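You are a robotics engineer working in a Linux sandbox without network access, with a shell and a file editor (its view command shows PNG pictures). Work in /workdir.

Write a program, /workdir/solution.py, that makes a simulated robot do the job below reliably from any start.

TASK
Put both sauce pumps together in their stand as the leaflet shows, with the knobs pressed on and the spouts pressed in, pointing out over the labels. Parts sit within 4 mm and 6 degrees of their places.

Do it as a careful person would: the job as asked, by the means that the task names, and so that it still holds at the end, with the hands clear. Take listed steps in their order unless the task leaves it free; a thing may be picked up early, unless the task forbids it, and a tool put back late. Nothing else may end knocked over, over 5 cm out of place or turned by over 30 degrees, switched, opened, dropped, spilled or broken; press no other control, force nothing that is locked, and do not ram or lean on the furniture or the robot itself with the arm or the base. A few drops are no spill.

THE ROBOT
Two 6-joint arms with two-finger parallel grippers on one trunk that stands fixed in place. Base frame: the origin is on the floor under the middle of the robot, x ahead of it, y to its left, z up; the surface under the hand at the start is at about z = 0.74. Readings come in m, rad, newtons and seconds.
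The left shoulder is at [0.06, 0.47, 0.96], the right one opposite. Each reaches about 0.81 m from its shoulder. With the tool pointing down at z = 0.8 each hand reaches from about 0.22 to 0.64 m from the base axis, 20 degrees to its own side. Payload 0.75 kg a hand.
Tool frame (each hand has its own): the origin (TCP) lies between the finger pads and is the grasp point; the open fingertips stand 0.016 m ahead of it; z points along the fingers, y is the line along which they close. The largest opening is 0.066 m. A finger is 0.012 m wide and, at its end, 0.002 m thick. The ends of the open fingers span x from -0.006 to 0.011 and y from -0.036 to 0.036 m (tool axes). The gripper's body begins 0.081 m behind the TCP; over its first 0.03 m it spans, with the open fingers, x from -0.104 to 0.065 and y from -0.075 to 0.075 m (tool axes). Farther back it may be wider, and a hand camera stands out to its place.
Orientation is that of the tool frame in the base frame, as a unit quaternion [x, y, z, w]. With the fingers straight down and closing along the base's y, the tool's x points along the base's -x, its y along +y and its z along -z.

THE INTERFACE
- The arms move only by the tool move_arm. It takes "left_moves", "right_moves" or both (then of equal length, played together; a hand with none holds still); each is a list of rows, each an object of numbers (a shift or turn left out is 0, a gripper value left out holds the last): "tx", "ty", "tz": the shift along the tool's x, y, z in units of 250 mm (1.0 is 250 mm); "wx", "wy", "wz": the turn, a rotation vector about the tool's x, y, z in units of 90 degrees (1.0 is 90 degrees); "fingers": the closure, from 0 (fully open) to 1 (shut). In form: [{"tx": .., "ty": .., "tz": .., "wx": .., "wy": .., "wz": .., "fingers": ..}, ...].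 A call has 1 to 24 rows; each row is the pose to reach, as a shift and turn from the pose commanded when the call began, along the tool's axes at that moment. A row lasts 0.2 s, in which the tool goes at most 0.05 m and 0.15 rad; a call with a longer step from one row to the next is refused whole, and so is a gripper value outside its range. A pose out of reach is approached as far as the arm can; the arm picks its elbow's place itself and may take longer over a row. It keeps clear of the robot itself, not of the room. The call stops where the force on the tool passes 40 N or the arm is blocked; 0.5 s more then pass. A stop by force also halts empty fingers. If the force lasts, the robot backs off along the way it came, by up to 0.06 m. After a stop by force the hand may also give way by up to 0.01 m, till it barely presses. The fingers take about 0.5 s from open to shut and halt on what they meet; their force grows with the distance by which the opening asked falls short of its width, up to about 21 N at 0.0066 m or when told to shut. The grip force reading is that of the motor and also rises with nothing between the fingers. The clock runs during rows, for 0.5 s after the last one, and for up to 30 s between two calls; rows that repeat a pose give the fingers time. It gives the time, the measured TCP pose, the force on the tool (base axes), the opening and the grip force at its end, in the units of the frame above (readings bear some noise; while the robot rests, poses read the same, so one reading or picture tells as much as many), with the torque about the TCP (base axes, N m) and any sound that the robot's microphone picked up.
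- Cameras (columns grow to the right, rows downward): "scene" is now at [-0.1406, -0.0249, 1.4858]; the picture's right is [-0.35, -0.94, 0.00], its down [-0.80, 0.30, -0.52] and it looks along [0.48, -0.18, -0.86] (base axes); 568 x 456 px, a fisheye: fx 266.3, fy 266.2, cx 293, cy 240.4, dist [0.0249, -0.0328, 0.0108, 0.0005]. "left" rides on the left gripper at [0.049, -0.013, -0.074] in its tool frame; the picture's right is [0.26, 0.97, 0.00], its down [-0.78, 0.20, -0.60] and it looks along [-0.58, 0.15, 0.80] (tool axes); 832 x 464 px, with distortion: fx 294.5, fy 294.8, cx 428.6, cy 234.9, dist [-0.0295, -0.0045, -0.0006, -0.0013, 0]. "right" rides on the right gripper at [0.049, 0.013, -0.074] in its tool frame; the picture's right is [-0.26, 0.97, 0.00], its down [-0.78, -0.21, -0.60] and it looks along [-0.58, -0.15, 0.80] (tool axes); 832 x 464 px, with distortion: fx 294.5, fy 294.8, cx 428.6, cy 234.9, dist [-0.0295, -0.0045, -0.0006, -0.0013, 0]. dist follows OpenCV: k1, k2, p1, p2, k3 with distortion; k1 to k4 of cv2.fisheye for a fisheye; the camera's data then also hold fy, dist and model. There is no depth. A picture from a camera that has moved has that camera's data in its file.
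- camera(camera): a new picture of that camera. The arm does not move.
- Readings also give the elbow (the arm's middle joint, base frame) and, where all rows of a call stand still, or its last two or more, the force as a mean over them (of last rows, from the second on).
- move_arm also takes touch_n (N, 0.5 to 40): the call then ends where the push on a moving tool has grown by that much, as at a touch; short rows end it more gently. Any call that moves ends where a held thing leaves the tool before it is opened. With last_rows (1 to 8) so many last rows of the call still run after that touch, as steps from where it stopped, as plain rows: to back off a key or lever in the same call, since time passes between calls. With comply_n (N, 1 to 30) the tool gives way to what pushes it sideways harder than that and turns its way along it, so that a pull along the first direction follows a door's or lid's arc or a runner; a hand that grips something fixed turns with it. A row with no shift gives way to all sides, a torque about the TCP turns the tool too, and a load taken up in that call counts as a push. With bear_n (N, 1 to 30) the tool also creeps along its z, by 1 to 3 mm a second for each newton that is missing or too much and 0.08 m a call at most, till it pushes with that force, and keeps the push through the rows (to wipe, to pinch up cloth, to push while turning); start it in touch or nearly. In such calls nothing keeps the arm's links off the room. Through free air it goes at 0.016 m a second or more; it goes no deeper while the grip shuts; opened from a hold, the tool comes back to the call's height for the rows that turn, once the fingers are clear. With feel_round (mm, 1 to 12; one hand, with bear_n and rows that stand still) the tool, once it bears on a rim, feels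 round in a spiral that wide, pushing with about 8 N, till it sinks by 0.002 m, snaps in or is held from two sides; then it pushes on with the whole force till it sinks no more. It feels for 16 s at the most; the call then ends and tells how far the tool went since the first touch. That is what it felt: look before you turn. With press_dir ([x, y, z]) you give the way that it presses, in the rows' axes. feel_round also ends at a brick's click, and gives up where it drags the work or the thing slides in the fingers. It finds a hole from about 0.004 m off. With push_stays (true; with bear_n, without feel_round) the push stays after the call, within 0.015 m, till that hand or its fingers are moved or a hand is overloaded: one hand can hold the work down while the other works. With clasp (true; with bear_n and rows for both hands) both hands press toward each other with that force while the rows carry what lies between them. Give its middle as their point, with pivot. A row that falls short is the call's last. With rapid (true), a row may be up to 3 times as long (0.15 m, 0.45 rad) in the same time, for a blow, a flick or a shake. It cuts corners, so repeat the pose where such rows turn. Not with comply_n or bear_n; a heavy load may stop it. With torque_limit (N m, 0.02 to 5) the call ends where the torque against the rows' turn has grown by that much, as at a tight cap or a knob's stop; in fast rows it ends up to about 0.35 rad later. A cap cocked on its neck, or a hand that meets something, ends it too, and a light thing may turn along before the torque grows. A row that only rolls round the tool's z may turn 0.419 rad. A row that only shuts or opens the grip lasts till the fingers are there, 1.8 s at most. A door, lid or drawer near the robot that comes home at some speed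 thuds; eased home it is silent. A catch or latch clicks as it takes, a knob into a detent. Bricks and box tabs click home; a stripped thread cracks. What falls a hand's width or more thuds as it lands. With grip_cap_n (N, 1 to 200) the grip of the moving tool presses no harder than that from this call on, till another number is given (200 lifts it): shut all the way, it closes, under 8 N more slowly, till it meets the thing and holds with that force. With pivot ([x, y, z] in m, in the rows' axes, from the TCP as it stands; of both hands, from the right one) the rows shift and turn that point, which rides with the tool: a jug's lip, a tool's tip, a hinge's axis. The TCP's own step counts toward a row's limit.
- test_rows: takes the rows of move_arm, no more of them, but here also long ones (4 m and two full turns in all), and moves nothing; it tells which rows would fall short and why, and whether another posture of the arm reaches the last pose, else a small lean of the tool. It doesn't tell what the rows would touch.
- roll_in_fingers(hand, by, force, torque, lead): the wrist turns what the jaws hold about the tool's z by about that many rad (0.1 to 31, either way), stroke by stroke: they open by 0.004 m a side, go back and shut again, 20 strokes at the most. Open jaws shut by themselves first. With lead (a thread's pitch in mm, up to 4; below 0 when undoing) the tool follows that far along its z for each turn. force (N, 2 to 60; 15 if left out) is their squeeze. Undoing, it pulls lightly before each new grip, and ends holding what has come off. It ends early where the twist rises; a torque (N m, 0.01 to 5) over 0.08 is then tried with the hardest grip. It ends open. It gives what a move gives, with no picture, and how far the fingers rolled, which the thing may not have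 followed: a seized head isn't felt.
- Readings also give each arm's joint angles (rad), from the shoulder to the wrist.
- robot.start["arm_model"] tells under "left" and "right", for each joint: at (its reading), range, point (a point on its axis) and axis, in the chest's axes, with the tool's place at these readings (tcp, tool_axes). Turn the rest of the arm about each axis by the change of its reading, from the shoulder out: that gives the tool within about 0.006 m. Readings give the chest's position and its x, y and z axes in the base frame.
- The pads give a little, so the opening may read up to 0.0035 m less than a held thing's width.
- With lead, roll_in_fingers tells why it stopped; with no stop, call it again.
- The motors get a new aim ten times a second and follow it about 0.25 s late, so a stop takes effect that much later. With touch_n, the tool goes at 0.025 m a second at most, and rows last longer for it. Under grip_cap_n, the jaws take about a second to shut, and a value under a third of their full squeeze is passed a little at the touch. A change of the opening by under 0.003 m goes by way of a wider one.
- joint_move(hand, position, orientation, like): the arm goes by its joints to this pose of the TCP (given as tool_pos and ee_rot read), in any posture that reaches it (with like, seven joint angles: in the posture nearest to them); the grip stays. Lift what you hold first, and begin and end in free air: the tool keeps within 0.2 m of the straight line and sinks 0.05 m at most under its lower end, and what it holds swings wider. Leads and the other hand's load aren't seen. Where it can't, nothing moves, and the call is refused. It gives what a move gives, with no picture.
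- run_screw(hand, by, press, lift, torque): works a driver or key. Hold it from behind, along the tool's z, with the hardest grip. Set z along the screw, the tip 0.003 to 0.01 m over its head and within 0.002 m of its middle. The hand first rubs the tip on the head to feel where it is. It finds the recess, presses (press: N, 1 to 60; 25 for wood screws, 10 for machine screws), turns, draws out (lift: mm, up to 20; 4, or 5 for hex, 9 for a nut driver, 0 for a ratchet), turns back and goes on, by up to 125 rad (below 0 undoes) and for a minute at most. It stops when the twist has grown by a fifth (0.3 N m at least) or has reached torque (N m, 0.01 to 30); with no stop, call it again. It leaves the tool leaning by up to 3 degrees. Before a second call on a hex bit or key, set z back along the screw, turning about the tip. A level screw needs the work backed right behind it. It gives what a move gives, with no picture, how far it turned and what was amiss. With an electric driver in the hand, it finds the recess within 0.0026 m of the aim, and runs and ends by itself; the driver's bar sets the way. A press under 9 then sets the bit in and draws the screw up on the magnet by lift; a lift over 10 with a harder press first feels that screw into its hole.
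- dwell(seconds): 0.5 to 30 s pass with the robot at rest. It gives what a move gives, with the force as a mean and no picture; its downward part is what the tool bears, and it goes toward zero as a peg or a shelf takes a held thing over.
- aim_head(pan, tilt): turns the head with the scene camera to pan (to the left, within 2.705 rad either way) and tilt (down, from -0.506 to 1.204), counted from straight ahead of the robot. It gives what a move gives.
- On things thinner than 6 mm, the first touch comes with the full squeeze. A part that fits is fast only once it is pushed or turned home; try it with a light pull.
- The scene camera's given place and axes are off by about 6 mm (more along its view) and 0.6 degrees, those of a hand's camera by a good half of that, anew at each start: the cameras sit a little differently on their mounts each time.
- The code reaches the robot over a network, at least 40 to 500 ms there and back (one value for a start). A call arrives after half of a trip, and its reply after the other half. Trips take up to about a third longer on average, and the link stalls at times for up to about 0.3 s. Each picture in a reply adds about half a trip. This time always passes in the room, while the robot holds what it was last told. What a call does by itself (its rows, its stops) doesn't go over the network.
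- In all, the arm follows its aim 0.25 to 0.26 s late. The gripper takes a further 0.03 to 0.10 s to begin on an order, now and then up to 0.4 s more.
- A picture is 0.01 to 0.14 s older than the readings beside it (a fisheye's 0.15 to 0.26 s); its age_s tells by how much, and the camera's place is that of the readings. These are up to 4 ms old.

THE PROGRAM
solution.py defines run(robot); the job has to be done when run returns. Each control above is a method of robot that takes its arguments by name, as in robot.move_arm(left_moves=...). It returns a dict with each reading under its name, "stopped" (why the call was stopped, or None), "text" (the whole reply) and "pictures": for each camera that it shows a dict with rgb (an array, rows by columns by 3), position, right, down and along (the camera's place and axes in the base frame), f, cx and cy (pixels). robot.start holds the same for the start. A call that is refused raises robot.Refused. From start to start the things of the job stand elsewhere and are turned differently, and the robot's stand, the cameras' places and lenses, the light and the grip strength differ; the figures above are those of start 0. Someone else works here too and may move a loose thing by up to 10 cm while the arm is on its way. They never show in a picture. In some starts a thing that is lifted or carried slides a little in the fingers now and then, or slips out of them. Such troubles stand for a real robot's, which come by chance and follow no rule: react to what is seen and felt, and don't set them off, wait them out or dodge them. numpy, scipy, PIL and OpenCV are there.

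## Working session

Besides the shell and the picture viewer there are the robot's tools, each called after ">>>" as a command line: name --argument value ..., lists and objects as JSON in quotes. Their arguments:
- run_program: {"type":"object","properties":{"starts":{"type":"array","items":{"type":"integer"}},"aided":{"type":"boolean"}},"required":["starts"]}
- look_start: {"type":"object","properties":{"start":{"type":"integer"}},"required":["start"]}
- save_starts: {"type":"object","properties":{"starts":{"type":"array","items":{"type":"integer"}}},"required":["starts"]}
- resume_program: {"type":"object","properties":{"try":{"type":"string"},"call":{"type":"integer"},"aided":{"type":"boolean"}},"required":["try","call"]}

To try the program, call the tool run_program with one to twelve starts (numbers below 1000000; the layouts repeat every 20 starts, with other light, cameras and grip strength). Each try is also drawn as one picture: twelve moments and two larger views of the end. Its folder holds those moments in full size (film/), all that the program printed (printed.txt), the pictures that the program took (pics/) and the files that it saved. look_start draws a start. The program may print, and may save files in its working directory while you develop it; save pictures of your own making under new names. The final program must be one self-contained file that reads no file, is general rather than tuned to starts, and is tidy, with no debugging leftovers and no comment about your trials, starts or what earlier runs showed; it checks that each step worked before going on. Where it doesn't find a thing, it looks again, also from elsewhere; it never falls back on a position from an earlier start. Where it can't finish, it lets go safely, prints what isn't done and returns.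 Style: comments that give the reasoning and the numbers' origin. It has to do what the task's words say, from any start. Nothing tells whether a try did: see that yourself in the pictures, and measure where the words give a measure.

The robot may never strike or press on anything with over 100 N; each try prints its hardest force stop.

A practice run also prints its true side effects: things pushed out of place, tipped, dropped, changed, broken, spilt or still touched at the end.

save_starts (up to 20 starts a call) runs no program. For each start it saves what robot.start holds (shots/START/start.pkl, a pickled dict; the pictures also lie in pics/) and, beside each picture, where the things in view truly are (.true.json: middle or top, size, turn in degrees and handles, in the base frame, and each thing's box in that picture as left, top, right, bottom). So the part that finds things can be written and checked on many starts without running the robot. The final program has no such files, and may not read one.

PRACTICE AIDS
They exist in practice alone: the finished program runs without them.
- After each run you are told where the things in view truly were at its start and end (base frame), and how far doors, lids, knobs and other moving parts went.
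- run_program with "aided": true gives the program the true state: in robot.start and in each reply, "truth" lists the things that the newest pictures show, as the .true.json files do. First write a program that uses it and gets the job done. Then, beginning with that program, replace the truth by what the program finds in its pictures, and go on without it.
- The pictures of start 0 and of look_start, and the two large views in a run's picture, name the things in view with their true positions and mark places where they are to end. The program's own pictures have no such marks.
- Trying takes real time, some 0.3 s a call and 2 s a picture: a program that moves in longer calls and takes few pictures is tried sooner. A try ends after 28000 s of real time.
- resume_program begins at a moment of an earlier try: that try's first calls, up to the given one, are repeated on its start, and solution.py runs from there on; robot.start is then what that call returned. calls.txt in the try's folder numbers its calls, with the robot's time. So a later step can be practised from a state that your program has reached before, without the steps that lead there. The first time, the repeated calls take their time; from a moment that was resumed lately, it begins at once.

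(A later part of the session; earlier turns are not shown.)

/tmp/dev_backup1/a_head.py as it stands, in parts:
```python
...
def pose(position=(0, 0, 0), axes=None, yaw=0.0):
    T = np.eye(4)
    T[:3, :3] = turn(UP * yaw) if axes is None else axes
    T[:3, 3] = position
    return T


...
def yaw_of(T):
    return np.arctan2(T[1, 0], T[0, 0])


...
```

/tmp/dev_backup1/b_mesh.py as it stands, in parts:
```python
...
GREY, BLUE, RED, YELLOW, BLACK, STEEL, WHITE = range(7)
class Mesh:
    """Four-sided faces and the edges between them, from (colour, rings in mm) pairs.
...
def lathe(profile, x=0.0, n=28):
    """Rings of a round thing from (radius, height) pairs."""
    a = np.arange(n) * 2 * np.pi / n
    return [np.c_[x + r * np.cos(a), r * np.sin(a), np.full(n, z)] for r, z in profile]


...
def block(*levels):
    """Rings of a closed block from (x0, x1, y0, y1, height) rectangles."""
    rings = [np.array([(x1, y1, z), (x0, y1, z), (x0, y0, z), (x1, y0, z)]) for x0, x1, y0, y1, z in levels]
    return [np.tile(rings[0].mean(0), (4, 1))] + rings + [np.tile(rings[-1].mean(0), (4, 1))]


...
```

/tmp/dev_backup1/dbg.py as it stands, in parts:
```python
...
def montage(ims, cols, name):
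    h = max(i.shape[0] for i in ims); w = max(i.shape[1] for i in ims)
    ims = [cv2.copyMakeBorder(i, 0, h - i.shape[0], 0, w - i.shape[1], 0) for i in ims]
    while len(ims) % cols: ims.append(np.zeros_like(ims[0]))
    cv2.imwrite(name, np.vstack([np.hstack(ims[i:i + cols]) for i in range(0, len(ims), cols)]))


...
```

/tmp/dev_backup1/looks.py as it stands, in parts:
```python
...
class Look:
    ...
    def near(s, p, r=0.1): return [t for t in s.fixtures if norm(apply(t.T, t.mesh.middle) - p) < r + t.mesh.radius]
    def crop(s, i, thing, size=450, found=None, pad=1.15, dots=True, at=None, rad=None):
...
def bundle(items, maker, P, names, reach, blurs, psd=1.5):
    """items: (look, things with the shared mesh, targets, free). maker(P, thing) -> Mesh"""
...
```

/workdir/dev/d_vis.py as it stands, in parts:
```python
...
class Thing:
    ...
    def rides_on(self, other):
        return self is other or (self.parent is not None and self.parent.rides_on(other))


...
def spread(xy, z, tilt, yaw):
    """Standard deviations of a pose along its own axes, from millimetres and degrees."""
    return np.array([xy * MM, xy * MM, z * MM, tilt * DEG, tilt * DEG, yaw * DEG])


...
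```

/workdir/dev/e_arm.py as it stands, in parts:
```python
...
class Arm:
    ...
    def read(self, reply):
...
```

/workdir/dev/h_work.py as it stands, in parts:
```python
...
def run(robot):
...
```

```bash
cd /workdir/dev; cat h_work.py
```

```text
# ---------------------------------------------------------------------------
# Getting about, and finding things again.
# ---------------------------------------------------------------------------

def parking(arm):
    return pose(arm.shoulder + [0.3, -0.15 * arm.outward, 0.04], tool_axes(0, 0))


def make_room(bench, arm):
    """Park the other hand, if it is empty and can get away."""
    other = bench.other(arm)
    note('making room')  # dev
    way = Room(bench, other).route(parking(other), 5 * MM)
    if way is not None and other.held is None:
        other.move(*way)


def travel(bench, arm, goal):
    """Go to a pose by a clear way."""
    way = Room(bench, arm).route(goal, 15 * MM) or Room(bench, arm).route(goal, 8 * MM)
    if way is None:
        make_room(bench, arm)
        way = Room(bench, arm).route(goal, 8 * MM) or Room(bench, arm).route(goal, 4 * MM)
    if way is None:
        raise Trouble(f"the {arm.side} hand finds no clear way")
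    arm.move(*way)


def watch(bench, arms, point, slope=28 * DEG, distance=0.3, other_poses=None):
    """Send the best placed of these hands where its camera sees a point; return that arm."""
    _, goal, arm = min((plan_watch(bench, arm, point, slope, distance, other_poses) + (arm,) for arm in arms),
                       key=lambda plan: plan[0])
    if goal is None:
        make_room(bench, arm)
        goal = plan_watch(bench, arm, point, slope, distance)[1]
    if goal is None:
        raise Trouble("no hand finds a place to watch from")
    if span(arm.tool.T, goal) > 0.015:
        travel(bench, arm, goal)
    if arm.opening < OPEN:
        arm.fingers(OPEN)
    return arm


def watch_both(bench, point):
    """Both hands see a point from the side; the nearer one backs off first."""
    return [watch(bench, [arm], point) for arm in sorted(idle(bench), key=lambda arm: norm(arm.tool.at - point))]


def idle(bench):
    return [arm for arm in bench.arms.values() if arm.held is None]


def find_stand(bench):
    """Find the stand after it has moved: from the head, else with a hand from above."""
    stand = bench.stand
    for arm in idle(bench):
        travel(bench, arm, parking(arm))
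    for arm in [None] + idle(bench):
        if arm is not None:
            watch(bench, [arm], stand.at, 55 * DEG, 0.36)
        if bench.find_stand(bench.scene_view() if arm is None else arm.view()):
            # The head's picture is coarse, and a hand's shows only a part of the table well.
            arm = watch(bench, idle(bench), stand.at + UP * 0.05, 55 * DEG)
            trials = [stand.T @ pose(yaw=yaw) for yaw in np.arange(-6, 7, 3) * DEG]
            if bench.hunt([arm.view()], stand, trials, grid((0.03, 0.003), (0.03, 0.003), (0, 1)), spread(3, 0.01, 0.01, 3)):
                return True
    return False


def floor_height(bench, point):
    """The trays' floors lie 4 mm above the table."""
    inside = [(np.abs(apply(inv(tray.T), point) - tray.mesh.middle)[:2] < [0.162, 0.132]).all()
              for tray in bench.trays.values()]
    return TABLE + 4 * MM * any(inside)


def resting(bench, part, point, lying):
    """The poses in which a part can stand or lie with its middle over a point of the table or a tray."""
    poses = []
    for axes in part.facts.lies if lying else [np.eye(3)]:
        low = (part.mesh.corners @ axes[2]).min()
        for yaw in np.arange(0, 360, 15 if lying or part.facts.turns else 360) * DEG:
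            turned = turn(UP * yaw) @ axes
            poses.append(pose([*(point - turned @ part.mesh.middle)[:2], floor_height(bench, point) - low], turned))
    return poses


def find_at_seat(bench, part):
    """Find a part in its seat, or stuck on the way into it."""
    arms = [watch(bench, [arm], well(bench, part), 40 * DEG) for arm in idle(bench)]
    bench.look(arms, well(bench, part), {}, [bench.stand])
    part.rest_on(part.base)
    trials = [part.base.T @ nudged(part.seat, np.r_[UP * rise, tilt, 0])
              for rise in np.arange(0, part.gates[0].rise() + 0.01, 0.02) for tilt in grid(*[(7 * DEG, 6.99 * DEG)] * 2)]
    shifts = grid((0.006, 0.002), (0.006, 0.002), (0.01, 0.002))
    return bench.hunt(bench.views, part, trials, shifts, spread(2, 2, 4, 4))


def find_part(bench, part):
    """Find a part that has slipped or been moved: near where it was, then all over the table."""
    last = apply(part.T, part.mesh.middle) * [1, 1, 0] + UP * TABLE
    middle = (bench.trays["left"].at + bench.trays["right"].at) / 2
    if norm((last - well(bench, part))[:2]) < 0.06 and find_at_seat(bench, part):
        return True
    part.rest_on(None)
    for centre, reach in [(last, 0), (last, 0.12), (part.tray.at, 0.16), (middle, 0.16),
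                          (2 * middle - part.tray.at, 0.16), (middle - [0.15, 0, 0], 0.16)]:
        for slope in (65 * DEG, 45 * DEG):
            arm = watch(bench, idle(bench), centre + UP * 0.02, slope, 0.24 + 0.6 * reach)
            bench.look([arm], centre, {}, [])
            # Within a tile of 80 mm, a part shows much the same edges.
            tiles = centre + grid((reach, 0.0799), (reach, 0.0799), (0, 1))
            for lying in (False, True):
                trials = [T for tile in tiles for T in resting(bench, part, tile, lying)]
                if trials and bench.hunt(bench.views, part, trials, grid((0.044, 0.002), (0.044, 0.002), (0, 1)),
                                         spread(2, 1.5, 3, 6)):
                    part.doubt = spread(2, 1, 2, 3)
                    return True
    return False


def find_in_fingers(bench, part):
    """Find a held part that has slid along the pads or swung about the line between them."""
    grip = part.parent
    trials = [grip.T @ pose(axes=turn([0, swing, 0])) @ part.local for swing in np.arange(-24, 25, 4) * DEG]
    shifts = grid((0.016, 0.001), (0, 1), (0.02, 0.001)) @ grip.T[:3, :3].T
    return bench.hunt(bench.views, part, trials, shifts, spread(1.5, 1.5, 3, 3))


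def recover(bench):
    """After a mishap: stop pushing, take empty hands away and find what has gone missing."""
    for arm in bench.arms.values():
        if arm.held is not None and arm.held.lost:
            arm.held.lost = not find_in_fingers(bench, arm.held)
        arm.relax()
        if arm.held is None and Room(bench, arm).clearance(arm.tool.T, arm.gap) < 10 * MM:
            arm.move(arm.within_reach(shifted(arm.tool.T, UP * 0.04)))
    if bench.stand.lost:
        bench.stand.lost = not find_stand(bench)
    for part in bench.parts.values():
        if part.lost and all(arm.held is not part for arm in bench.arms.values()):
            part.lost = not find_part(bench, part)
    for thing in (bench.stand, *bench.parts.values()):
        if thing.lost:
            raise Trouble(f"the {thing.name} is not to be found")


def persist(bench, step, *arguments):
    """Do a step; after a mishap, take stock and do it again from where things then are."""
    for attempt in range(6):
        try:
            if attempt:
                recover(bench)
            return step(bench, *arguments)
        except Trouble as trouble:
            note('TROUBLE', attempt, trouble)  # dev
            note(traceback.format_exc(-3)); truth_now(bench)  # dev
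            last = trouble
            if isinstance(trouble, Missing):
                trouble.thing.lost = True
    raise last


# ---------------------------------------------------------------------------
# The stand.
# ---------------------------------------------------------------------------

def work_place(bench):
    """Where both hands reach both wells nearly upright: midway between the trays, near the robot."""
    corners = [apply(tray.T, [-0.12, -0.13 * bench.arms[side].outward, 0]) for side, tray in bench.trays.items()]
    return pose((0.40, (corners[0][1] + corners[1][1]) / 2, TABLE))


def drag(bench, arm, goal):
    """Slide the pinched stand over the table.

    It slides at about 17 N, and at 13 N with some of its weight taken off.
    Each step keeps the lead that the last one needed."""
    stand, lead = bench.stand, None
    most = np.array([0.02, 0.008, 0, 0, 0, 5 * DEG])
    for _ in range(25):
        off = twist_between(stand.T, goal)
        if norm(off[:2]) < 8 * MM and abs(off[5]) < 3 * DEG:
            break
        step = np.clip(off, -most, most)
        lead = arm.lead_for(11 * unit(step[:3]) + 6 * UP, step) if lead is None else arm.lead()
        lead[0] = np.clip(lead[0], -0.1, 0.1)  # from 0.13 rad on, the arm counts as blocked
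        arm.aim([arm.joints_for(nudged(stand.T, step) @ inv(stand.local), arm.rest) + lead] * 2)
        note('  pull', tw(twist_between(stand.T, goal)), arm.reply[arm.side + '_ft_force'], arm.lead() * 1000)  # dev


def pull_stand(bench):
    """Draw the stand to the work place by the wall between its wells."""
    stand, goal = bench.stand, work_place(bench)
    off = twist_between(stand.T, goal)
    note('stand off', tw(off))  # dev
    if norm(off[:2]) < 0.02 and abs(off[5]) < 8 * DEG:
        return
    arm, hold = plan_pull(bench)
    travel(bench, arm, arm.within_reach(backed(stand.T @ hold, 0.08)))
    bench.look([arm], stand.at, {stand: 3 * LEVEL}, [stand])
    arm.move(shifted(stand.T @ hold, UP * 0.03))
    bench.look([arm], stand.at, {}, [stand])
    arm.reach(stand.T @ hold, aside=3 * MM, height=3 * MM)
    arm.fingers(0)
    note('gap', arm.gap)  # dev
    stand.rest_on(arm.tool)
    try:
        if abs(arm.gap - 42 * MM) > 6 * MM:
            raise Missing(stand)
        drag(bench, arm, goal)
    finally:
        arm.relax()
        stand.rest_on(None)
        stand.T = pose((*stand.at[:2], TABLE), yaw=yaw_of(stand.T))
        arm.fingers(OPEN)
        arm.move(shifted(arm.tool.T, UP * 0.04))
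    arms = watch_both(bench, stand.at + UP * 0.11)
    bench.look(arms, stand.at, {stand: spread(10, 0.01, 0.01, 5)}, [stand], (24, 12, 5, 3))
    off = twist_between(stand.T, goal)
    if norm(off[:2]) > 0.02 or abs(off[5]) > 8 * DEG:
        raise Trouble("the stand is not at the work place")


# ---------------------------------------------------------------------------
# The parts.
# ---------------------------------------------------------------------------

def take(bench, arm, part, hold):
    """Pick a part up, and lift it clear of its nest."""
    travel(bench, arm, arm.within_reach(backed(part.T @ hold, 0.06)))
    bench.look([arm], part.at, {part: part.doubt}, [part])
    arm.opening = min(OPEN, part.facts.width + PARTING + 6 * MM)
    arm.move(arm.within_reach(backed(part.T @ hold, 0.02)))
    bench.look([arm], part.at, {part: part.doubt}, [part])
    arm.reach(part.T @ hold, aside=2 * MM, height=1.5 * MM)
    note('at grasp', tw(twist_between(part.T @ hold, arm.tool.T)))  # dev
    arm.fingers(0)
    note('gap', arm.gap, 'moved', tw(twist_between(part.T @ hold, arm.tool.T)))  # dev
    # The pads give, so the opening reads about 1 mm less than the part is wide.
    if abs(arm.gap - part.facts.width + 1 * MM) > 3 * MM:
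        arm.fingers(max(arm.gap, part.facts.width) + PARTING)
        raise Missing(part)
    rise = 0.035
    if part.parent is part.base:
        rise = max(rise, part.gates[0].rise() + 0.02)
    part.rest_on(Thing("grip", None, pose(PAD), arm.tool))
    # The fingers have centred the part between them.
    off = apply(inv(arm.tool.T) @ part.T, UP * part.facts.grip)[1]
    part.local = shifted(part.local, [0, -off, 0])
    arm.held = part
    arm.move(arm.within_reach(shifted(arm.tool.T, UP * rise)), free=False)
    note('lifted, gap', arm.gap)  # dev


def let_go(arm, parent):
    """Open the fingers a little and draw them off upward."""
    part, arm.held = arm.held, None
    part.rest_on(parent)
    arm.fingers(part.facts.width + PARTING)
    arm.move(arm.within_reach(shifted(arm.tool.T, UP * 0.04)))


# How far a thing may have shifted in its seat since it was last seen.
SETTLING = {"jar": spread(0.7, 0.3, 0.2, 0.7), "barrel": spread(0.7, 0.3, 0.4, 0.01),
            "piston": spread(0.5, 0.7, 1.5, 0.01), "lid": spread(0.6, 0.5, 0.3, 0.7)}
# A held part mostly slides along the pads and swings about the line between them.
SLIDING = np.array([2 * MM, 0.8 * MM, 2 * MM, 1 * DEG, 3 * DEG, 1 * DEG])


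class Fitting:
    """A held part on its way to its seat, with the other hand's camera watching."""

    def __init__(self, bench, arm):
        self.bench, self.arm, self.part = bench, arm, arm.held

    def offset(self, gate):
        """From the gate to the point of the part that has to pass it."""
        return apply(self.part.T, gate.own) - gate.at()

    def tool_at(self, gate, height):
        """The tool's pose with the part square to its seat and at a height over the gate."""
        axes = (self.part.base.T @ self.part.seat)[:3, :3]
        return pose(gate.at() + axes[:, 2] * height - axes @ gate.own, axes) @ inv(self.part.T) @ self.arm.tool.T

    def look(self, gate):
        bench, part = self.bench, self.part
        loose = {thing: SETTLING[thing.kind] for thing in (part.base, gate.thing) if thing is not bench.stand}
        loose[part.parent] = SLIDING
        bench.look([self.arm, bench.other(self.arm)], gate.at(), loose, [bench.stand, part, gate.thing], (16, 7, 3))
        if not part.facts.turns:
            part.seat = pose(part.seat[:3, 3], yaw=yaw_of(inv(part.base.T) @ part.T))
        note('  seen', self.offset(gate) * 1000, tw(twist_between(part.base.T @ part.seat, part.T))[3:], 'pad', apply(inv(part.T) @ self.arm.tool.T, PAD) * 1000)  # dev

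    def go(self, gate, height, step):
        """Go to a height over the gate, downward step by step; tell whether the way was free."""
        aim = max(self.offset(gate)[2], height + step / 2)
        while aim > height:
            aim = max(height, aim - step)
            self.arm.move(self.tool_at(gate, aim), step=0.01, free=False)
            note('  down', round(aim * 1000, 1), self.offset(gate) * 1000, self.arm.force())  # dev
            # The arm gives by about a millimetre for each newton.
            if self.offset(gate)[2] - aim > 4 * MM and self.arm.force()[2] > 3:
                return False
        return True

    def press(self):
        """Push harder and harder till the part snaps home, as it does at 10 to 18 N."""
        arm = self.arm
        for force in range(7, 27, 3):
            if arm.snapped:
                break
            arm.aim([arm.q + arm.lead_for(-UP * force)] * 3)
            note('  press', force, self.offset(self.part.gates[-1]) * 1000, arm.force())  # dev

    def enter(self, gate):
        """Take the part through a gate, and from the last one on to its seat.

        Where it lands on the rim, it is drawn back and lined up again."""
        arm, facts, last = self.arm, self.part.facts, gate is self.part.gates[-1]
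        depth = gate.rise() - facts.drop if last else 9 * MM
        # Aimed 2 mm too deep, a part is set down with about 2 N.
        deepest = depth + 2 * MM * (last and not facts.drop)
        for _ in range(6):
            self.go(gate, 7 * MM, 0.018)
            self.look(gate)
            self.go(gate, -min(deepest, 7 * MM), 7 * MM)
            if deepest > 7 * MM and self.offset(gate)[2] < -3 * MM and not arm.snapped:
                self.go(gate, -deepest, 0.012)
            if facts.snaps and self.offset(gate)[2] < -1.5 * MM:
                self.press()
            arm.relax()
            if arm.snapped:
                return
            self.look(gate)
            off = self.offset(gate) + UP * depth
            if not facts.snaps and norm(off[:2]) < 3 * MM and abs(off[2]) < (2.5 * MM if last else 5 * MM):
                return
        raise Trouble(f"the {self.part.name} does not enter the {gate.thing.name}")

    def carry_out(self):
        bench, arm, part, first = self.bench, self.arm, self.part, self.part.gates[0]
        travel(bench, arm, self.tool_at(first, 0.025))
        self.look(first)
        arm.snapped = False
        for gate in part.gates:
            self.enter(gate)
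        note('  above seat', tw(twist_between(part.base.T @ part.seat, part.T)))  # dev
        part.snapped = arm.snapped
        part.local = inv(part.parent.T) @ part.base.T @ part.seat
        let_go(arm, part.base)


def well(bench, part):
    """The middle of the mouth of the jar that a part goes into."""
    return apply(bench.stand.T, bench.parts["jar", part.side].seat[:3, 3]) + UP * 0.1


def misplaced(part):
    """Whether a part is off its seat by more than the task's 4 mm and 6 degrees, less a margin."""
    off = twist_between(part.seat, part.local)
    return norm(off[:3]) > 3 * MM or norm(off[3:] * [1, 1, part.facts.turns > 0]) > 5 * DEG


def inspect(bench, part):
    """See that a part sits in its place: from the side, or down the barrel if it is hidden in it."""
    if part.facts.drop:
        mouth = part.gates[0].at()
        arm = watch(bench, idle(bench), mouth, 90 * DEG, 0.18)
        bench.look([arm], mouth, {part: spread(1, 1, 0.01, 90)}, [bench.stand, part.base])
        part.local = part.seat
        return
    arms = watch_both(bench, well(bench, part))
    part.doubt = spread(1.5, 2, 2, 2 if part.facts.turns else 0.01)
    bench.look(arms, well(bench, part), {part: part.doubt}, [bench.stand, part])
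    note('  placed', tw(twist_between(part.seat, part.local)))  # dev
    if misplaced(part) and not part.snapped:
        raise Trouble(f"the {part.name} does not sit right")


def assemble(bench, part):
    """Bring a part from where it is to its place."""
    note('=====', part.name)  # dev
    arm = next((arm for arm in bench.arms.values() if arm.held is part), None)
    if arm is None and not part.snapped and (part.parent is not part.base or misplaced(part)):
        arm, hold, part.seat = plan_grasp(bench, part)
        note('plan', arm.side, 'lean', np.degrees(np.arccos(-hold[2, 2])).round(), arm.inverse(part.T @ hold), arm.inverse(part.base.T @ part.seat @ hold))  # dev
    elif arm is not None:
        hold = inv(part.T) @ arm.tool.T
    if arm is not None:
        seated = part.base.T @ part.seat @ hold
        rises = np.linspace(part.facts.drop, part.gates[0].rise() + 0.05, 4)
        watch(bench, [bench.other(arm)], well(bench, part),
              other_poses=[arm.tool.T] + [shifted(seated, UP * rise) for rise in rises])
        if arm.held is None:
            take(bench, arm, part, hold)
        Fitting(bench, arm).carry_out()
    inspect(bench, part)
    truth_now(bench)  # dev
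    part.done = True
    save(bench)  # dev


def run(robot):
    bench = Bench(robot)
    restore(bench)  # dev
    if STATE[0] is None: bench.survey(0); persist(bench, pull_stand)  # dev
    #final bench.survey(0)
    #final persist(bench, pull_stand)
    save(bench)  # dev
    for part in bench.parts.values():
        if not part.done:
            persist(bench, assemble, part)
```

```bash
cd /workdir/dev; cat /tmp/v1.py; cat dump.py dbg.py n.sh replay.py; cat /tmp/dry2.py; grep -n "===== lid" /workdir/runs/012_start*/notes.txt
```

```text
exec(open('/workdir/dev/looks.py').read())
import re,subprocess
ims=[]
for s in (1,2,6,7):
    out=subprocess.run(f"dev/n.sh 012_start{s} 0 9999 | awk '/=====/{{b=($3~/lid/);k=$3;n=0}} b&&/seen/&&n++==0{{print k,$1}}'",shell=True,capture_output=True,text=True).stdout
    for k,c in re.findall(r'lid-(.) \[(\d+)',out):
        L=Look(f'012_start{s}',int(c)); t=L['lid '+('red' if k=='r' else 'yellow')]
        im=L.crop(1,t,size=760,pad=1.0,dots=False,at=(0,0,5)); ims.append(im[250:540])
montage(ims,2,'/workdir/m1.png')

def dump_look(bench, views, path, before=None):
    things = bench.things() + [a.camera for a in bench.arms.values()]
    things += [t.parent for t in things if t.parent is not None and t.parent not in things]
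    rec = [(t.name, None if t.parent is None else things.index(t.parent), t.local.copy(), (before or {}).get(t)) for t in things]
    vs = [(things.index(v.camera), dict(rgb=v.rgb, f=v.focus[0], fy=v.focus[1], cx=v.centre[0], cy=v.centre[1], dist=v.dist, model='fisheye' if v.fisheye else 'radial')) for v in views if v.camera in things]
    pickle.dump((rec, vs), open(path, 'wb'))

def overlay(view, found, scale=2, upright=True, crop=None):
    im = cv2.resize(np.ascontiguousarray(view.rgb[..., ::-1]), None, fx=scale, fy=scale, interpolation=cv2.INTER_CUBIC)
    for e in found:
        if e.view is not view: continue
        uv = view.project(apply(e.thing.T, e.points))
        if hasattr(e, 'offsets'):
            gaps = e.offsets - e.moved()[:, None]
            ok = (np.minimum(e.scores / 0.35, 1) * np.exp(-0.5 * (gaps / 0.9) ** 4)).max(1) > 0.5
        else: ok = np.ones(len(uv), bool)
        for p, o in zip(uv, ok):
            c = np.round((p + 0.5) * scale - 0.5).astype(int)
            cv2.circle(im, tuple(map(int, c)), 1, (0, 255, 0) if o else (255, 0, 255), -1)
    if upright and not view.fisheye: im = im[::-1, ::-1].copy()
    if crop is not None:
        x0, y0, x1, y1 = (int(v * scale) for v in crop); im = im[max(y0,0):y1, max(x0,0):x1]
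    return im


def montage(ims, cols, name):
    h = max(i.shape[0] for i in ims); w = max(i.shape[1] for i in ims)
    ims = [cv2.copyMakeBorder(i, 0, h - i.shape[0], 0, w - i.shape[1], 0) for i in ims]
    while len(ims) % cols: ims.append(np.zeros_like(ims[0]))
    cv2.imwrite(name, np.vstack([np.hstack(ims[i:i + cols]) for i in range(0, len(ims), cols)]))


def cam_pose(p):
    U, _, Vt = np.linalg.svd(np.array([p['right'], p['down'], p['along']]).T)
    return pose(p['position'], U @ Vt)
#!/bin/bash
# n.sh run from to [-v pattern] : notes of a run between two call numbers, compact
awk -v a=$2 -v b=$3 '/^\[[0-9]+ t=/{n=substr($1,2)+0} (n>=a && n<=b)' /workdir/runs/$1/notes.txt | sed -E 's/ t=[0-9]+ r=[0-9]+//; s/ sd \[[^]]*\]//; s/  +/ /g; s/\[ /[/g; s/ \]/]/g; s/ of the (.)[a-z]* pump/-\1/g; s/([0-9]\.[0-9])[0-9]\b/\1/g' | grep -vE "${4:-^\$}"
"""replay.py run : replays a run with its own solution.py and dumps its looks"""
import sys, pickle, glob, json, os, cv2, numpy as np
run = '/workdir/runs/' + sys.argv[1]
L = pickle.load(open(run + '/log.pkl', 'rb'))
pics = [f for f in sorted(glob.glob(run + '/pics/*.png')) if not os.path.basename(f).startswith('000')]
start = pickle.load(open(sorted(glob.glob(run + '/state*.pkl'))[0], 'rb'))['start']
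class R:
    Refused = RuntimeError
    def __init__(s): s.start = start; s.i = 0; s.p = 0
    def __getattr__(s, name):
        def call(**k):
            n, nm, kk, r = L[s.i]; s.i += 1
            assert nm == name, (n, nm, name)
            r = dict(r)
            if name == 'camera':
                while not pics[s.p].endswith(k['camera'] + '.png'): s.p += 1
                f = pics[s.p]; s.p += 1
                r['pictures'] = {k['camera']: json.load(open(f[:-3] + 'json')) | dict(rgb=cv2.imread(f)[..., ::-1].copy())}
            return r
        return call
os.makedirs('/tmp/replay', exist_ok=True); os.chdir('/tmp/replay')
g = {}; exec(open(run + '/solution.py').read() + open('/workdir/dev/dump.py').read(), g)
B = []
g['restore'] = lambda b: B.append(b)
g['save'] = lambda b: None
g['show'] = lambda tag, views, found: tag == 'look' and g['dump_look'](B[0], views, f"{run}/look{g['CALLS'][0]:04d}.pkl")
g['run'](R())
exec(open('/tmp/dry.py').read().split("if __name__")[0]); exec(open('/workdir/dev/h_work.py').read())
def note(*a):
    if a[0] in ('making room','plan'): print(*a)
def save(b): pass
def truth_now(b): pass
def tw(v): return np.r_[np.asarray(v[:3]) / MM, np.asarray(v[3:]) / DEG]
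def setT(arm,T):
    Tm=arm.forward(arm.inverse(T))[0]
    arm.read(arm.reply|{arm.side+'_tool_pos':Tm[:3,3],arm.side+'_ee_rot':Rotation.from_matrix(Tm[:3,:3]).as_quat(),arm.side+'_mean force':np.zeros(3)})
def follow(self,path,free):
    setT(self,self.forward(path[-1])[0]); self.fingers(self.opening,True)
def fingers(self,o,keep=False):
    self.opening=o; g=o if o>0 else (self.gap if keep else W[0]); self.read(self.reply|{self.side+'_finger_gap':g})
Arm.aim=lambda s,a,**k:None; Arm.follow=follow; Arm.fingers=fingers; Bench.look=lambda *a:[]
def press(self): self.arm.snapped=True
Fitting.press=press
W=[0]; V=int(os.environ.get('V',0)) if 'os' in dir() else 0
import os; V=int(os.environ.get('V',0))
oroute=Room.route
def route(self,goal,m):
    t0=time.time(); r=oroute(self,goal,m)
    if r is None: print('   NO ROUTE',self.arm.side,m); return
    if V: print('   route',self.arm.side,[p[:3,3].round(2).tolist() for p in [self.arm.tool.T]+r],'end clr %.0f'%(1000*self.clearance(goal,self.arm.gap,self.arm.held)),'ease %.2f'%self.arm.ease(goal),al(goal),'%.1fs'%(time.time()-t0))
    return r
Room.route=route
for i in map(int,sys.argv[1:]):
    b=bench(i); b.stand.T=work_place(b); print(b.stand.at); t0=time.time()
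    for a in b.arms.values(): setT(a,pose((0.36,0.25*a.outward-0.05,0.99),tool_axes(0,0)))
    for part in b.parts.values():
        W[0]=part.facts.width; print(part.name,end=' '); assemble(b,part)
    print('%.0fs'%(time.time()-t0))
/workdir/runs/012_start0/notes.txt:556:[360 t=640 r=1143] ===== lid of the red pump
/workdir/runs/012_start0/notes.txt:573:[364 t=657 r=1162] ===== lid of the red pump
/workdir/runs/012_start0/notes.txt:590:[368 t=673 r=1180] ===== lid of the red pump
/workdir/runs/012_start0/notes.txt:607:[372 t=689 r=1201] ===== lid of the red pump
/workdir/runs/012_start0/notes.txt:624:[376 t=706 r=1220] ===== lid of the red pump
/workdir/runs/012_start0/notes.txt:641:[380 t=722 r=1237] ===== lid of the red pump
/workdir/runs/012_start1/notes.txt:491:[329 t=556 r=1015] ===== lid of the red pump
/workdir/runs/012_start1/notes.txt:556:[367 t=613 r=1138] ===== lid of the yellow pump
/workdir/runs/012_start2/notes.txt:544:[357 t=679 r=1174] ===== lid of the red pump
/workdir/runs/012_start2/notes.txt:607:[394 t=751 r=1310] ===== lid of the yellow pump
/workdir/runs/012_start5/notes.txt:527:[350 t=610 r=1104] ===== lid of the red pump
/workdir/runs/012_start5/notes.txt:591:[387 t=671 r=1240] ===== lid of the yellow pump
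/workdir/runs/012_start5/notes.txt:622:[401 t=711 r=1330] ===== lid of the yellow pump
/workdir/runs/012_start6/notes.txt:532:[346 t=595 r=1086] ===== lid of the red pump
/workdir/runs/012_start6/notes.txt:596:[383 t=654 r=1212] ===== lid of the yellow pump
/workdir/runs/012_start7/notes.txt:553:[364 t=614 r=1120] ===== lid of the red pump
/workdir/runs/012_start7/notes.txt:616:[400 t=672 r=1248] ===== lid of the yellow pump
/workdir/runs/012_start8/notes.txt:493:[329 t=713 r=1153] ===== lid of the red pump
/workdir/runs/012_start8/notes.txt:558:[368 t=793 r=1309] ===== lid of the yellow pump
/workdir/runs/012_start8/notes.txt:701:[440 t=940 r=1703] ===== lid of the yellow pump
/workdir/runs/012_start8/notes.txt:717:[444 t=951 r=1734] ===== lid of the yellow pump
/workdir/runs/012_start8/notes.txt:733:[448 t=964 r=1769] ===== lid of the yellow pump
/workdir/runs/012_start8/notes.txt:749:[452 t=977 r=1805] ===== lid of the yellow pump
/workdir/runs/012_start8/notes.txt:765:[456 t=990 r=1843] ===== lid of the yellow pump
```

```bash
cd /workdir; dev/n.sh 012_start8 368 440 'hand|needed' | cut -c1-200 | head -120
```

```text
[368] lid-r [-0.5 0.5 0.5 0.6 -0.4 -0.3] [0.7 260.8]
[368] placed [-0.5 0.5 0.5 0.6 -0.4 -0.3]
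[368] truth red jar [2 50 55] t0 z8-103; barrel [1 49 56] t0 z12-100; spring [2 50 52] t0 z34-70; red piston [1 49 110] t0 z70-151; lid [1 50 108] t0 z96-121; yellow jar [1 -49 55] t0 z8-103; barrel [
[368] all 
[368] saved state
[368] ===== lid-y
[368] plan right lean 0.0 [0.2 0.7 1.5 -0. 0.8 -0.5] [0.8 0.8 1.0 0.0 1.2 0.0]
[371] lid-y [0.1 -0.1 -0. -0. -0. -0.2] [0.9 222.2]
[373] lid-y [-0.0 0.1 -0. -0. -0. -0.0] [0.8 248.5]
[374] reach [0.3 1.1 -0.3]
[374] at grasp [-0.3 -1.1 0.3 -0.2 -0. -0.1]
[375] gap 0.0231 moved [-0.8 -1.8 0.3 -0.4 0.1 0.0]
[376] lifted, gap 0.0231
[379] jar-y [0.1 -0.2 0.0 -0.0 0.0 -0.3] [0.8 107.5]
[379] piston-y [-0.0 -0.0 -0. 0.1 -0.0 0.] [0.7 42.3]
[379] grip [-0.8 -0.9 0.1 0.0 0.2 -0.] [0.7 306.2]
[379] seen [-1.0 -1.2 24.8] [0.0 0.2 0.1] pad [-0.5 -0.3 22.2]
[380] down 7.0 [0.1 -0.1 7.7] [1.1 -0.2 0.7]
[382] jar-y [0.0 -0.0 -0.0 -0.0 0.0 -0.0] [0.8 107.8]
[382] piston-y [0.0 0.0 0. 0. -0.0 0.] [0.8 25.5]
[382] grip [0.0 -0.0 -0.0 -0.1 -0.0 0.1] [0.6 321.5]
[382] seen [0.0 -0.0 7.3] [-0.1 0.2 0.2] pad [-0.5 -0.3 22.2]
[383] down 0.4 [1.4 -1.3 2.5] [1.7 2.3 -0.3]
[384] down -6.6 [0.0 -0.2 -6.1] [-0.9 -1.2 0.]
[385] down -7.0 [0.7 -0.3 -6.5] [4.7 5.6 -2.4]
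[386] down -9.0 [0.4 -0.8 -6.7] [1.8 2.2 0.]
[389] jar-y [-0.0 0.0 -0.1 -0.0 0.0 0.0] [0.7 109.8]
[389] piston-y [0.0 0.0 0. 0.0 -0.0 0.] [0.7 14.8]
[389] grip [0.0 -0.0 -0.1 0.1 -0.0 -0.1] [0.6 316.9]
[389] seen [0.5 -1.2 -4.3] [-0.1 0. -0.0] pad [-0.5 -0.3 22.3]
[390] down 25.7 [0.9 -0.4 26.5] [0.2 0.3 0.3]
[391] down 7.7 [0.6 -0.9 8.7] [0. 0.2 0.4]
[392] down 7.0 [-0.2 -1.7 6.9] [-1.1 -2.4 -0.3]
[394] jar-y [0.3 -0.4 -0.2 0.1 0.0 -0.2] [0.6 81.8]
[394] grip [-0.0 -0.0 0.0 0.2 0.0 -0.1] [0.7 289.2]
[394] seen [-0.8 -0.0 7.7] [-0.6 0.4 -0.0] pad [-0.5 -0.3 22.3]
[395] down 0.7 [0.0 -1.0 2.] [4.8 5.3 -1.5]
[396] down -6.3 [1.1 0.8 -0.0] [-1.4 -2.3 7.8]
[399] jar-y [0.4 -0.0 0.0 0.0 0.1 0.0] [0.5 70.4]
[399] grip [-0.2 -0.1 -0.0 -0.6 -1.7 -2.8] [0.6 296.8]
[399] seen [0.8 0.1 1.3] [-0.6 -2.3 -3.2] pad [-0.3 -0.0 22.3]
[400] down 7.0 [0.8 -0.3 7.5] [-3.4 -2.9 -0.8]
[402] jar-y [0.3 -0.2 -0.2 0.1 0.1 -0.2] [0.5 84.8]
[402] grip [-0.2 -0.1 0.4 0.5 0.4 -0.1] [0.6 286.8]
[402] seen [-0.1 0.0 8.3] [-0.1 0.3 0.0] pad [-0.0 0.0 21.8]
[403] down 1.3 [0.3 -1.7 1.3] [1. 2.3 3.8]
[404] down -5.7 [1.0 -0.4 0.7] [-1.2 -1.8 11.]
[407] jar-y [1.2 -0.7 0.0 0.2 0.2 0.6] [0.6 67.0]
[407] grip [-0.0 0.0 0.1 -1.0 0.7 -2.7] [0.6 281.1]
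[407] seen [-1.4 0.5 1.7] [-1.3 0.4 -3.0] pad [-0.0 0.1 21.7]
[408] down 7.0 [-0.0 -0.7 7.6] [3.8 4.4 -1.7]
[410] jar-y [0.6 -0.4 -0.2 0.1 0.1 0.5] [0.4 81.5]
[410] grip [-0.1 -0.0 -0.1 0.2 0.1 -0.3] [0.6 291.2]
[410] seen [-0.9 0.3 8.1] [-0.2 0.0 -1.1] pad [0.0 0.1 21.8]
[411] down 1.1 [0.3 -0.0 2.8] [-0.9 -0.1 2.3]
[412] down -5.9 [2.1 1.9 2.2] [-1.8 -0.5 11.5]
[415] jar-y [0.1 -0.0 -0.2 0.1 -0.0 0.4] [0.4 76.6]
[415] grip [0.0 0.0 -0. -1.4 0.5 -1.4] [0.6 267.1]
[415] seen [1.3 1.0 3.0] [-1.4 0.2 -1.8] pad [-0.0 0.2 21.8]
[416] down 7.0 [0.1 -0.4 7.5] [2.9 4.9 -0.8]
[418] jar-y [0.6 -0.4 -0.2 0.1 0.0 0.5] [0.4 78.1]
[418] grip [-0.1 0.0 0.1 -0.2 0.1 0.0] [0.6 337.6]
[418] seen [-1.1 0.0 7.8] [-1.1 0.0 -0.3] pad [0.1 0.1 21.7]
[419] down 0.9 [-0.5 0.0 3.7] [2. 2.1 0.8]
[420] down -6.1 [0.8 1.5 2.6] [-1.1 -0.4 9.9]
[423] jar-y [0.6 -0.3 -0.1 0.0 0.1 0.5] [0.4 72.2]
[423] grip [0.1 -0.0 0.0 -1.8 0.6 -0.8] [0.6 312.0]
[423] seen [-0.7 0.6 3.0] [-1.3 -0.2 -0.9] pad [-0.0 0.2 21.7]
[424] down 7.0 [-1.0 0.0 6.3] [2.6 3.6 -1.9]
[426] jar-y [0.4 -0.2 0.0 0.0 0.1 0.4] [0.3 77.1]
[426] grip [-0. 0.0 -0.0 0.0 -0.0 -0.1] [0.6 354.3]
[426] seen [-1.5 0.3 5.8] [-0.1 -0.5 -0.2] pad [-0.0 0.1 21.8]
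[427] down -1.1 [-0.6 1.0 3.1] [-3.4 -3.1 4.6]
[430] jar-y [0.3 -0.1 0.0 0.0 0.2 -0.0] [0.4 82.6]
[430] grip [-0.0 0.0 -0.1 0.0 -0.1 -0.1] [0.6 384.8]
[430] seen [-2.0 0.7 3.] [0.2 -0.6 -0.2] pad [-0.0 0.1 21.9]
[431] down 7.0 [-0.6 0.4 6.6] [-3.2 -3.5 -0.7]
[433] jar-y [0.2 -0.3 0.1 0.0 0.1 0.3] [0.2 85.1]
[433] grip [-0.0 -0.0 0.0 0.0 0.0 0.] [0.6 390.1]
[433] seen [-1.0 1.1 6.4] [-0.1 -0.0 -0.4] pad [-0.0 0.1 21.9]
[434] down -0.5 [-0.2 0.8 2.8] [-0.3 1. 8.7]
[435] down -7.0 [0.8 2.3 1.8] [-0.3 0. 12.3]
[438] jar-y [0.0 -0.2 -0.0 0.0 0.0 0.3] [0.2 107.5]
[438] grip [-0.1 -0.1 0.2 -0.3 -0.1 -0.6] [0.5 349.4]
[438] seen [0.3 2.7 3.3] [-0.2 -0.4 -1.] pad [0.0 0.2 21.6]
[438] TROUBLE 0 the lid-y does not enter the jar-y
[438] Traceback (most recent call last):
 File "solution.py", line 1592, in assemble
 Fitting(bench, arm).carry_out()
 ~~~~~~~~~~~~~~~~~~~~~~~~~~~~~^^
 File "solution.py", line 1542, in carry_out
 self.enter(gate)
 ~~~~~~~~~~^^^^^^
 File "solution.py", line 1534, in enter
 raise Trouble(f"the {self.part.name} does not enter the {gate.thing.name}")
<run_path>.Trouble: the lid-y does not enter the jar-y

[438] truth red jar [2 50 55] t0 z8-103; barrel [1 49 56] t0 z12-100; spring [2 50 52] t0 z34-70; red piston [1 49 110] t0 z70-151; lid [1 50 108] t0 z96-121; yellow jar [1 -49 55] t0 z8-103; barrel [
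[438] all barrel [394 -91 797] t3; spring [394 -90 793] t3; yellow piston [399 -93 852] t8
[440] ===== lid-y
```

View /workdir/m1.png

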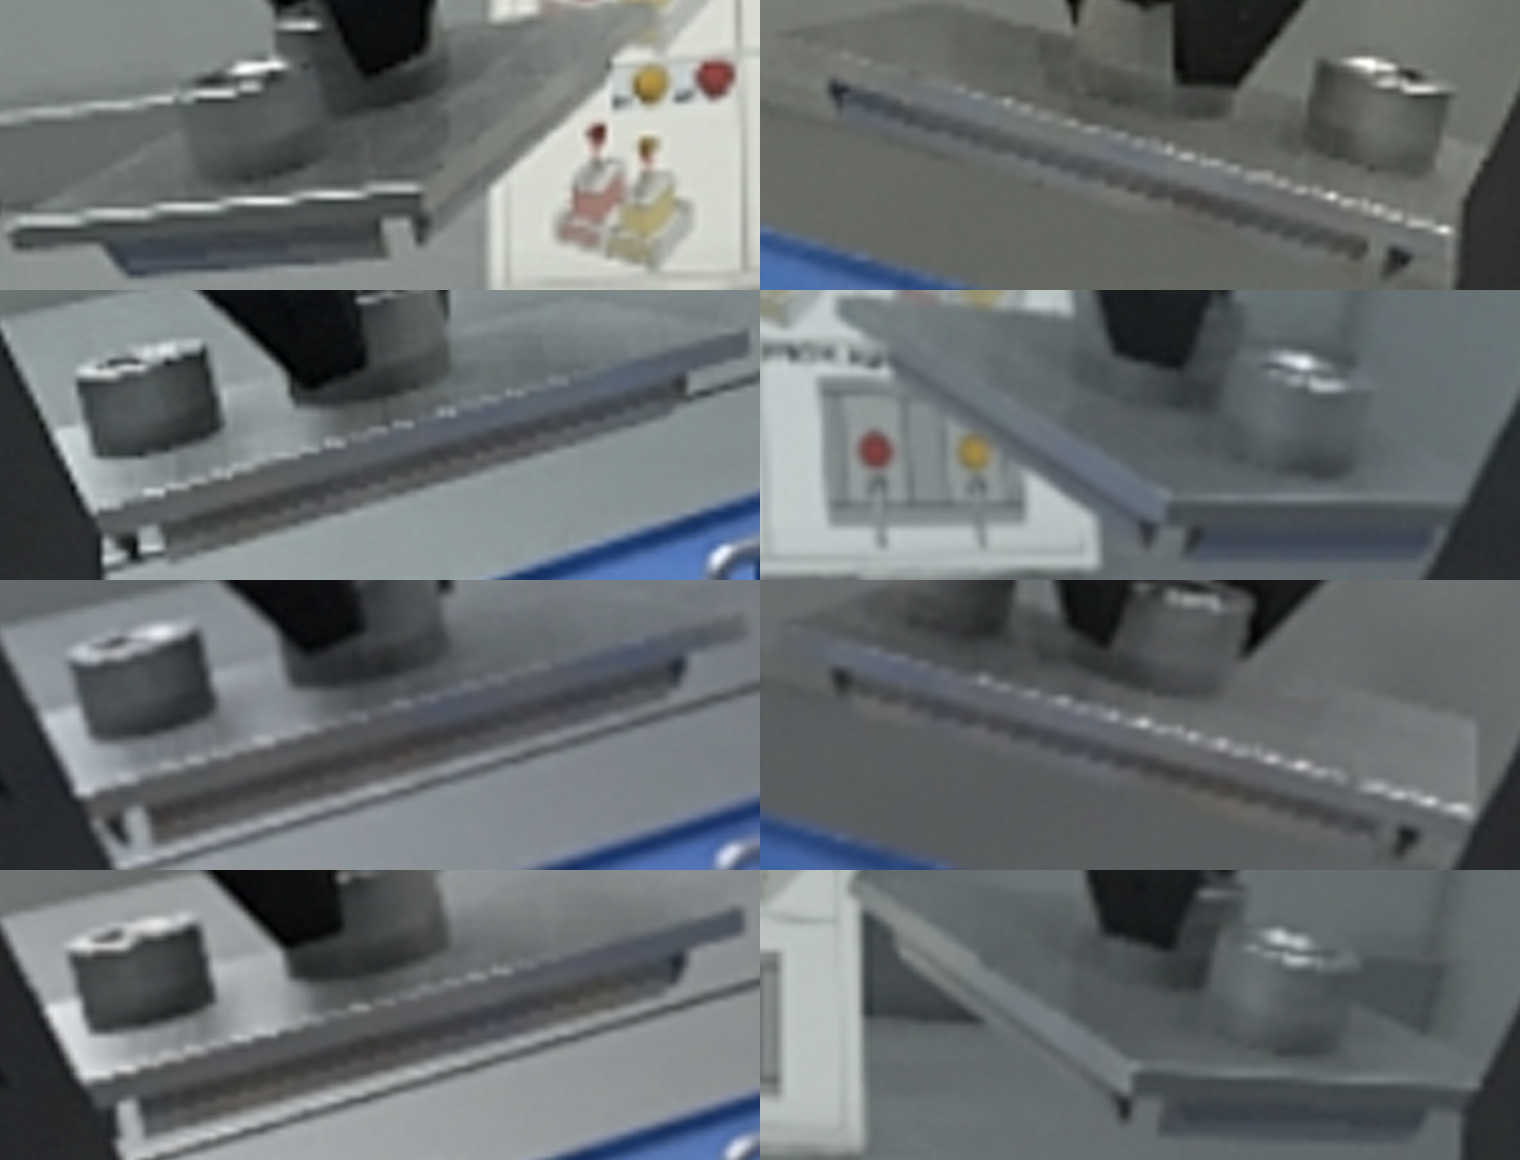

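```bash
cd /workdir; export OMP_NUM_THREADS=1; cat > /tmp/lidfit.py <<'EOF'
exec(open('/workdir/dev/looks.py').read())
import re,subprocess
def maker(g, c):
    plate = block((-g.px, g.px, -g.py, g.py, g.z1), (-g.px, g.px, -g.py, g.py, g.z2))
    sk = []
    for s in (1, -1):
        sk.append(block(*[(-g.a, g.a, *sorted((s * (g.by - 0.4), s * y)), z) for y, z in ((g.by, g.z0), (g.wy, g.z1))]))
        sk.append(block(*[(*sorted((s * (g.bx - 0.4), s * x)), -g.b, g.b, z) for x, z in ((g.bx, g.z0), (g.wx, g.z1))]))
    guide = lathe([(g.gr, 9), (g.gr, 25), (g.gi, 25), (g.gi, 10.3)])
    socket = lathe([(g.sr, 9), (g.sr, g.sz), (6.2, g.sz), (4.6, 20.8), (4.6, 13), (0, 13)], g.sx)
    return Mesh((STEEL, plate), (STEEL, guide), (STEEL, socket), *[(STEEL, k) for k in sk])
P=dict(px=46.5,py=29.5,z1=7,z2=10.3,a=38,b=21,by=22.5,bx=39.5,wy=25,wx=42,z0=0,gr=11.9,gi=7.1,sr=8.8,sz=22.3,sx=-31.2)
items=[];Ls=[]
for s in (1,2,5,6,7,8):
    out=subprocess.run(f"dev/n.sh 012_start{s} 0 9999 | awk '/=====/{{b=($3~/lid/);k=$3;n=0}} b&&/seen/&&n++<2{{print k,$1}}'",shell=True,capture_output=True,text=True).stdout
    for k,c in re.findall(r'lid-(.) \[(\d+)',out):
        if s==8 and int(c)>385: continue
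        L=Look(f'012_start{s}',int(c)); t=L['lid '+('red' if k=='r' else 'yellow')]
        free={h: spread(2,2,.5,.5) for h in L.hands}|{t.parent: spread(2,2,2,2)}
        items.append((L,[t],[x for x in L.near(t.at) if not x.name.endswith('tray') and not (x.parent is not None and x.parent.name.endswith('tray'))],free)); Ls.append((L,t))
print(len(items))
names=list(P)
for reach,bl in ((5,[2.5,2,1.5,1.2]),(3,[1.5,1.2,1,.8]),(3,[1.2,1,.8,.7]),(3,[1,.8,.7])):
    found=bundle(items,maker,P,names,reach,bl)
ims=[L.crop(1,t,size=760,pad=1.0,at=(0,0,5))[250:540] for L,t in Ls[::2][:8]]
montage(ims,2,'/workdir/m1.png')
EOF
time python /tmp/lidfit.py
```

```text
24
px=46.26(0.08) py=29.39(0.05) z1=7.25(0.17) z2=10.72(0.12) a=37.48(0.62) b=19.44(0.50) by=22.36(0.45) bx=39.96(0.45) wy=25.05(1.36) wx=42.06(0.90) z0=0.25(0.21) gr=11.82(0.06) gi=6.91(0.06) sr=8.86(0.04) sz=22.92(0.12) sx=-31.00(0.08) | support 0.692 all 0.742
px=46.29(0.06) py=29.43(0.03) z1=7.24(0.12) z2=10.84(0.09) a=36.37(0.20) b=19.04(0.34) by=22.44(0.28) bx=39.20(0.29) wy=25.76(1.07) wx=42.86(0.78) z0=0.09(0.14) gr=11.87(0.04) gi=6.89(0.05) sr=8.87(0.03) sz=23.15(0.08) sx=-31.09(0.06) | support 0.724 all 0.756
px=46.26(0.05) py=29.44(0.03) z1=7.39(0.10) z2=10.98(0.08) a=36.24(0.16) b=18.91(0.32) by=22.36(0.26) bx=38.99(0.22) wy=26.16(0.87) wx=43.46(0.68) z0=0.16(0.13) gr=11.97(0.04) gi=6.87(0.04) sr=8.90(0.02) sz=23.29(0.07) sx=-31.10(0.05) | support 0.748 all 0.763
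px=46.24(0.05) py=29.45(0.03) z1=7.50(0.10) z2=11.08(0.08) a=36.23(0.17) b=18.84(0.30) by=22.29(0.27) bx=38.94(0.20) wy=26.24(0.91) wx=43.76(0.60) z0=0.25(0.12) gr=12.03(0.04) gi=6.84(0.04) sr=8.90(0.02) sz=23.38(0.07) sx=-31.10(0.05) | support 0.758 all 0.766
real	1m19.254s
user	1m14.594s
sys	0m1.560s
```

```bash
cd /workdir; export OMP_NUM_THREADS=1; python - <<'EOF'
s=open('/tmp/lidfit.py').read()
s=s.replace("(g.gr, 25), (g.gi, 25)","(g.gr, g.gz), (g.gi, g.gz)").replace("P=dict(px=46.5,py=29.5,z1=7,z2=10.3,a=38,b=21,by=22.5,bx=39.5,wy=25,wx=42,z0=0,gr=11.9,gi=7.1,sr=8.8,sz=22.3,sx=-31.2)","P=dict(px=46.25,py=29.45,z1=7,z2=10.5,a=36.2,b=19,by=22.2,bx=39,wy=25,wx=42,z0=0,gr=12,gi=6.9,sr=8.9,sz=22.8,sx=-31.1,gz=25)")
s=s.replace("names=list(P)","""names=[n for n in P if n not in ('z1','wx','wy')]
for s in (1,2,5,6,7,8):
    out=subprocess.run(f"dev/n.sh 012_start{s} 0 9999 | awk '/=====/{{b=($3~/lid/);k=$3;n=0}} b&&/placed/{{print k,$1}}'",shell=True,capture_output=True,text=True).stdout
    for k,c in re.findall(r'lid-(.) \\[(\\d+)',out):
        L=Look(f'012_start{s}',int(c)); t=L['lid '+('red' if k=='r' else 'yellow')]
        t.local=pose((*t.local[:2,3],0.088),yaw=yaw_of(t.local))
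        free={h: spread(2,2,.5,.5) for h in L.hands}|{t: spread(1,.01,.01,2), t.parent: spread(1,.01,.01,1)}
        items.append((L,[t],[x for x in L.near(t.at) if x.rides_on(L['stand'])],free)); Ls.append((L,t))
""")
s=s.replace("((5,[2.5,2,1.5,1.2]),(3,[1.5,1.2,1,.8]),(3,[1.2,1,.8,.7]),(3,[1,.8,.7]))","((3,[1.5,1.2,1,.8]),(3,[1.2,1,.8,.7]),(3,[1,.8,.7]),(3,[1,.8,.7]))")
s=s.replace("Ls[::2][:8]","Ls[::4][:8]")
open('/tmp/lidfit.py','w').write(s)
EOF
time python /tmp/lidfit.py
```

```text
24
px=46.23(0.05) py=29.41(0.03) z2=10.74(0.06) a=36.23(0.19) b=19.22(0.30) by=22.47(0.31) bx=39.30(0.24) z0=-0.12(0.13) gr=11.88(0.04) gi=6.94(0.04) sr=8.86(0.03) sz=22.89(0.07) sx=-31.09(0.05) gz=24.76(0.08) | support 0.747 all 0.757
px=46.24(0.04) py=29.45(0.03) z2=10.68(0.05) a=36.26(0.16) b=19.29(0.27) by=22.56(0.27) bx=39.23(0.21) z0=-0.13(0.11) gr=11.97(0.03) gi=6.90(0.04) sr=8.89(0.02) sz=22.87(0.07) sx=-31.14(0.05) gz=24.62(0.07) | support 0.761 all 0.762
px=46.23(0.04) py=29.46(0.03) z2=10.68(0.05) a=36.24(0.17) b=19.26(0.26) by=22.54(0.26) bx=39.18(0.20) z0=-0.13(0.11) gr=12.03(0.03) gi=6.86(0.04) sr=8.91(0.02) sz=22.89(0.07) sx=-31.15(0.05) gz=24.53(0.07) | support 0.766 all 0.764
px=46.22(0.04) py=29.46(0.03) z2=10.67(0.05) a=36.22(0.16) b=19.25(0.26) by=22.60(0.26) bx=39.23(0.20) z0=-0.10(0.11) gr=12.06(0.03) gi=6.84(0.04) sr=8.91(0.02) sz=22.89(0.07) sx=-31.14(0.05) gz=24.48(0.07) | support 0.767 all 0.763
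real	1m39.934s
user	1m34.908s
sys	0m2.101s
```

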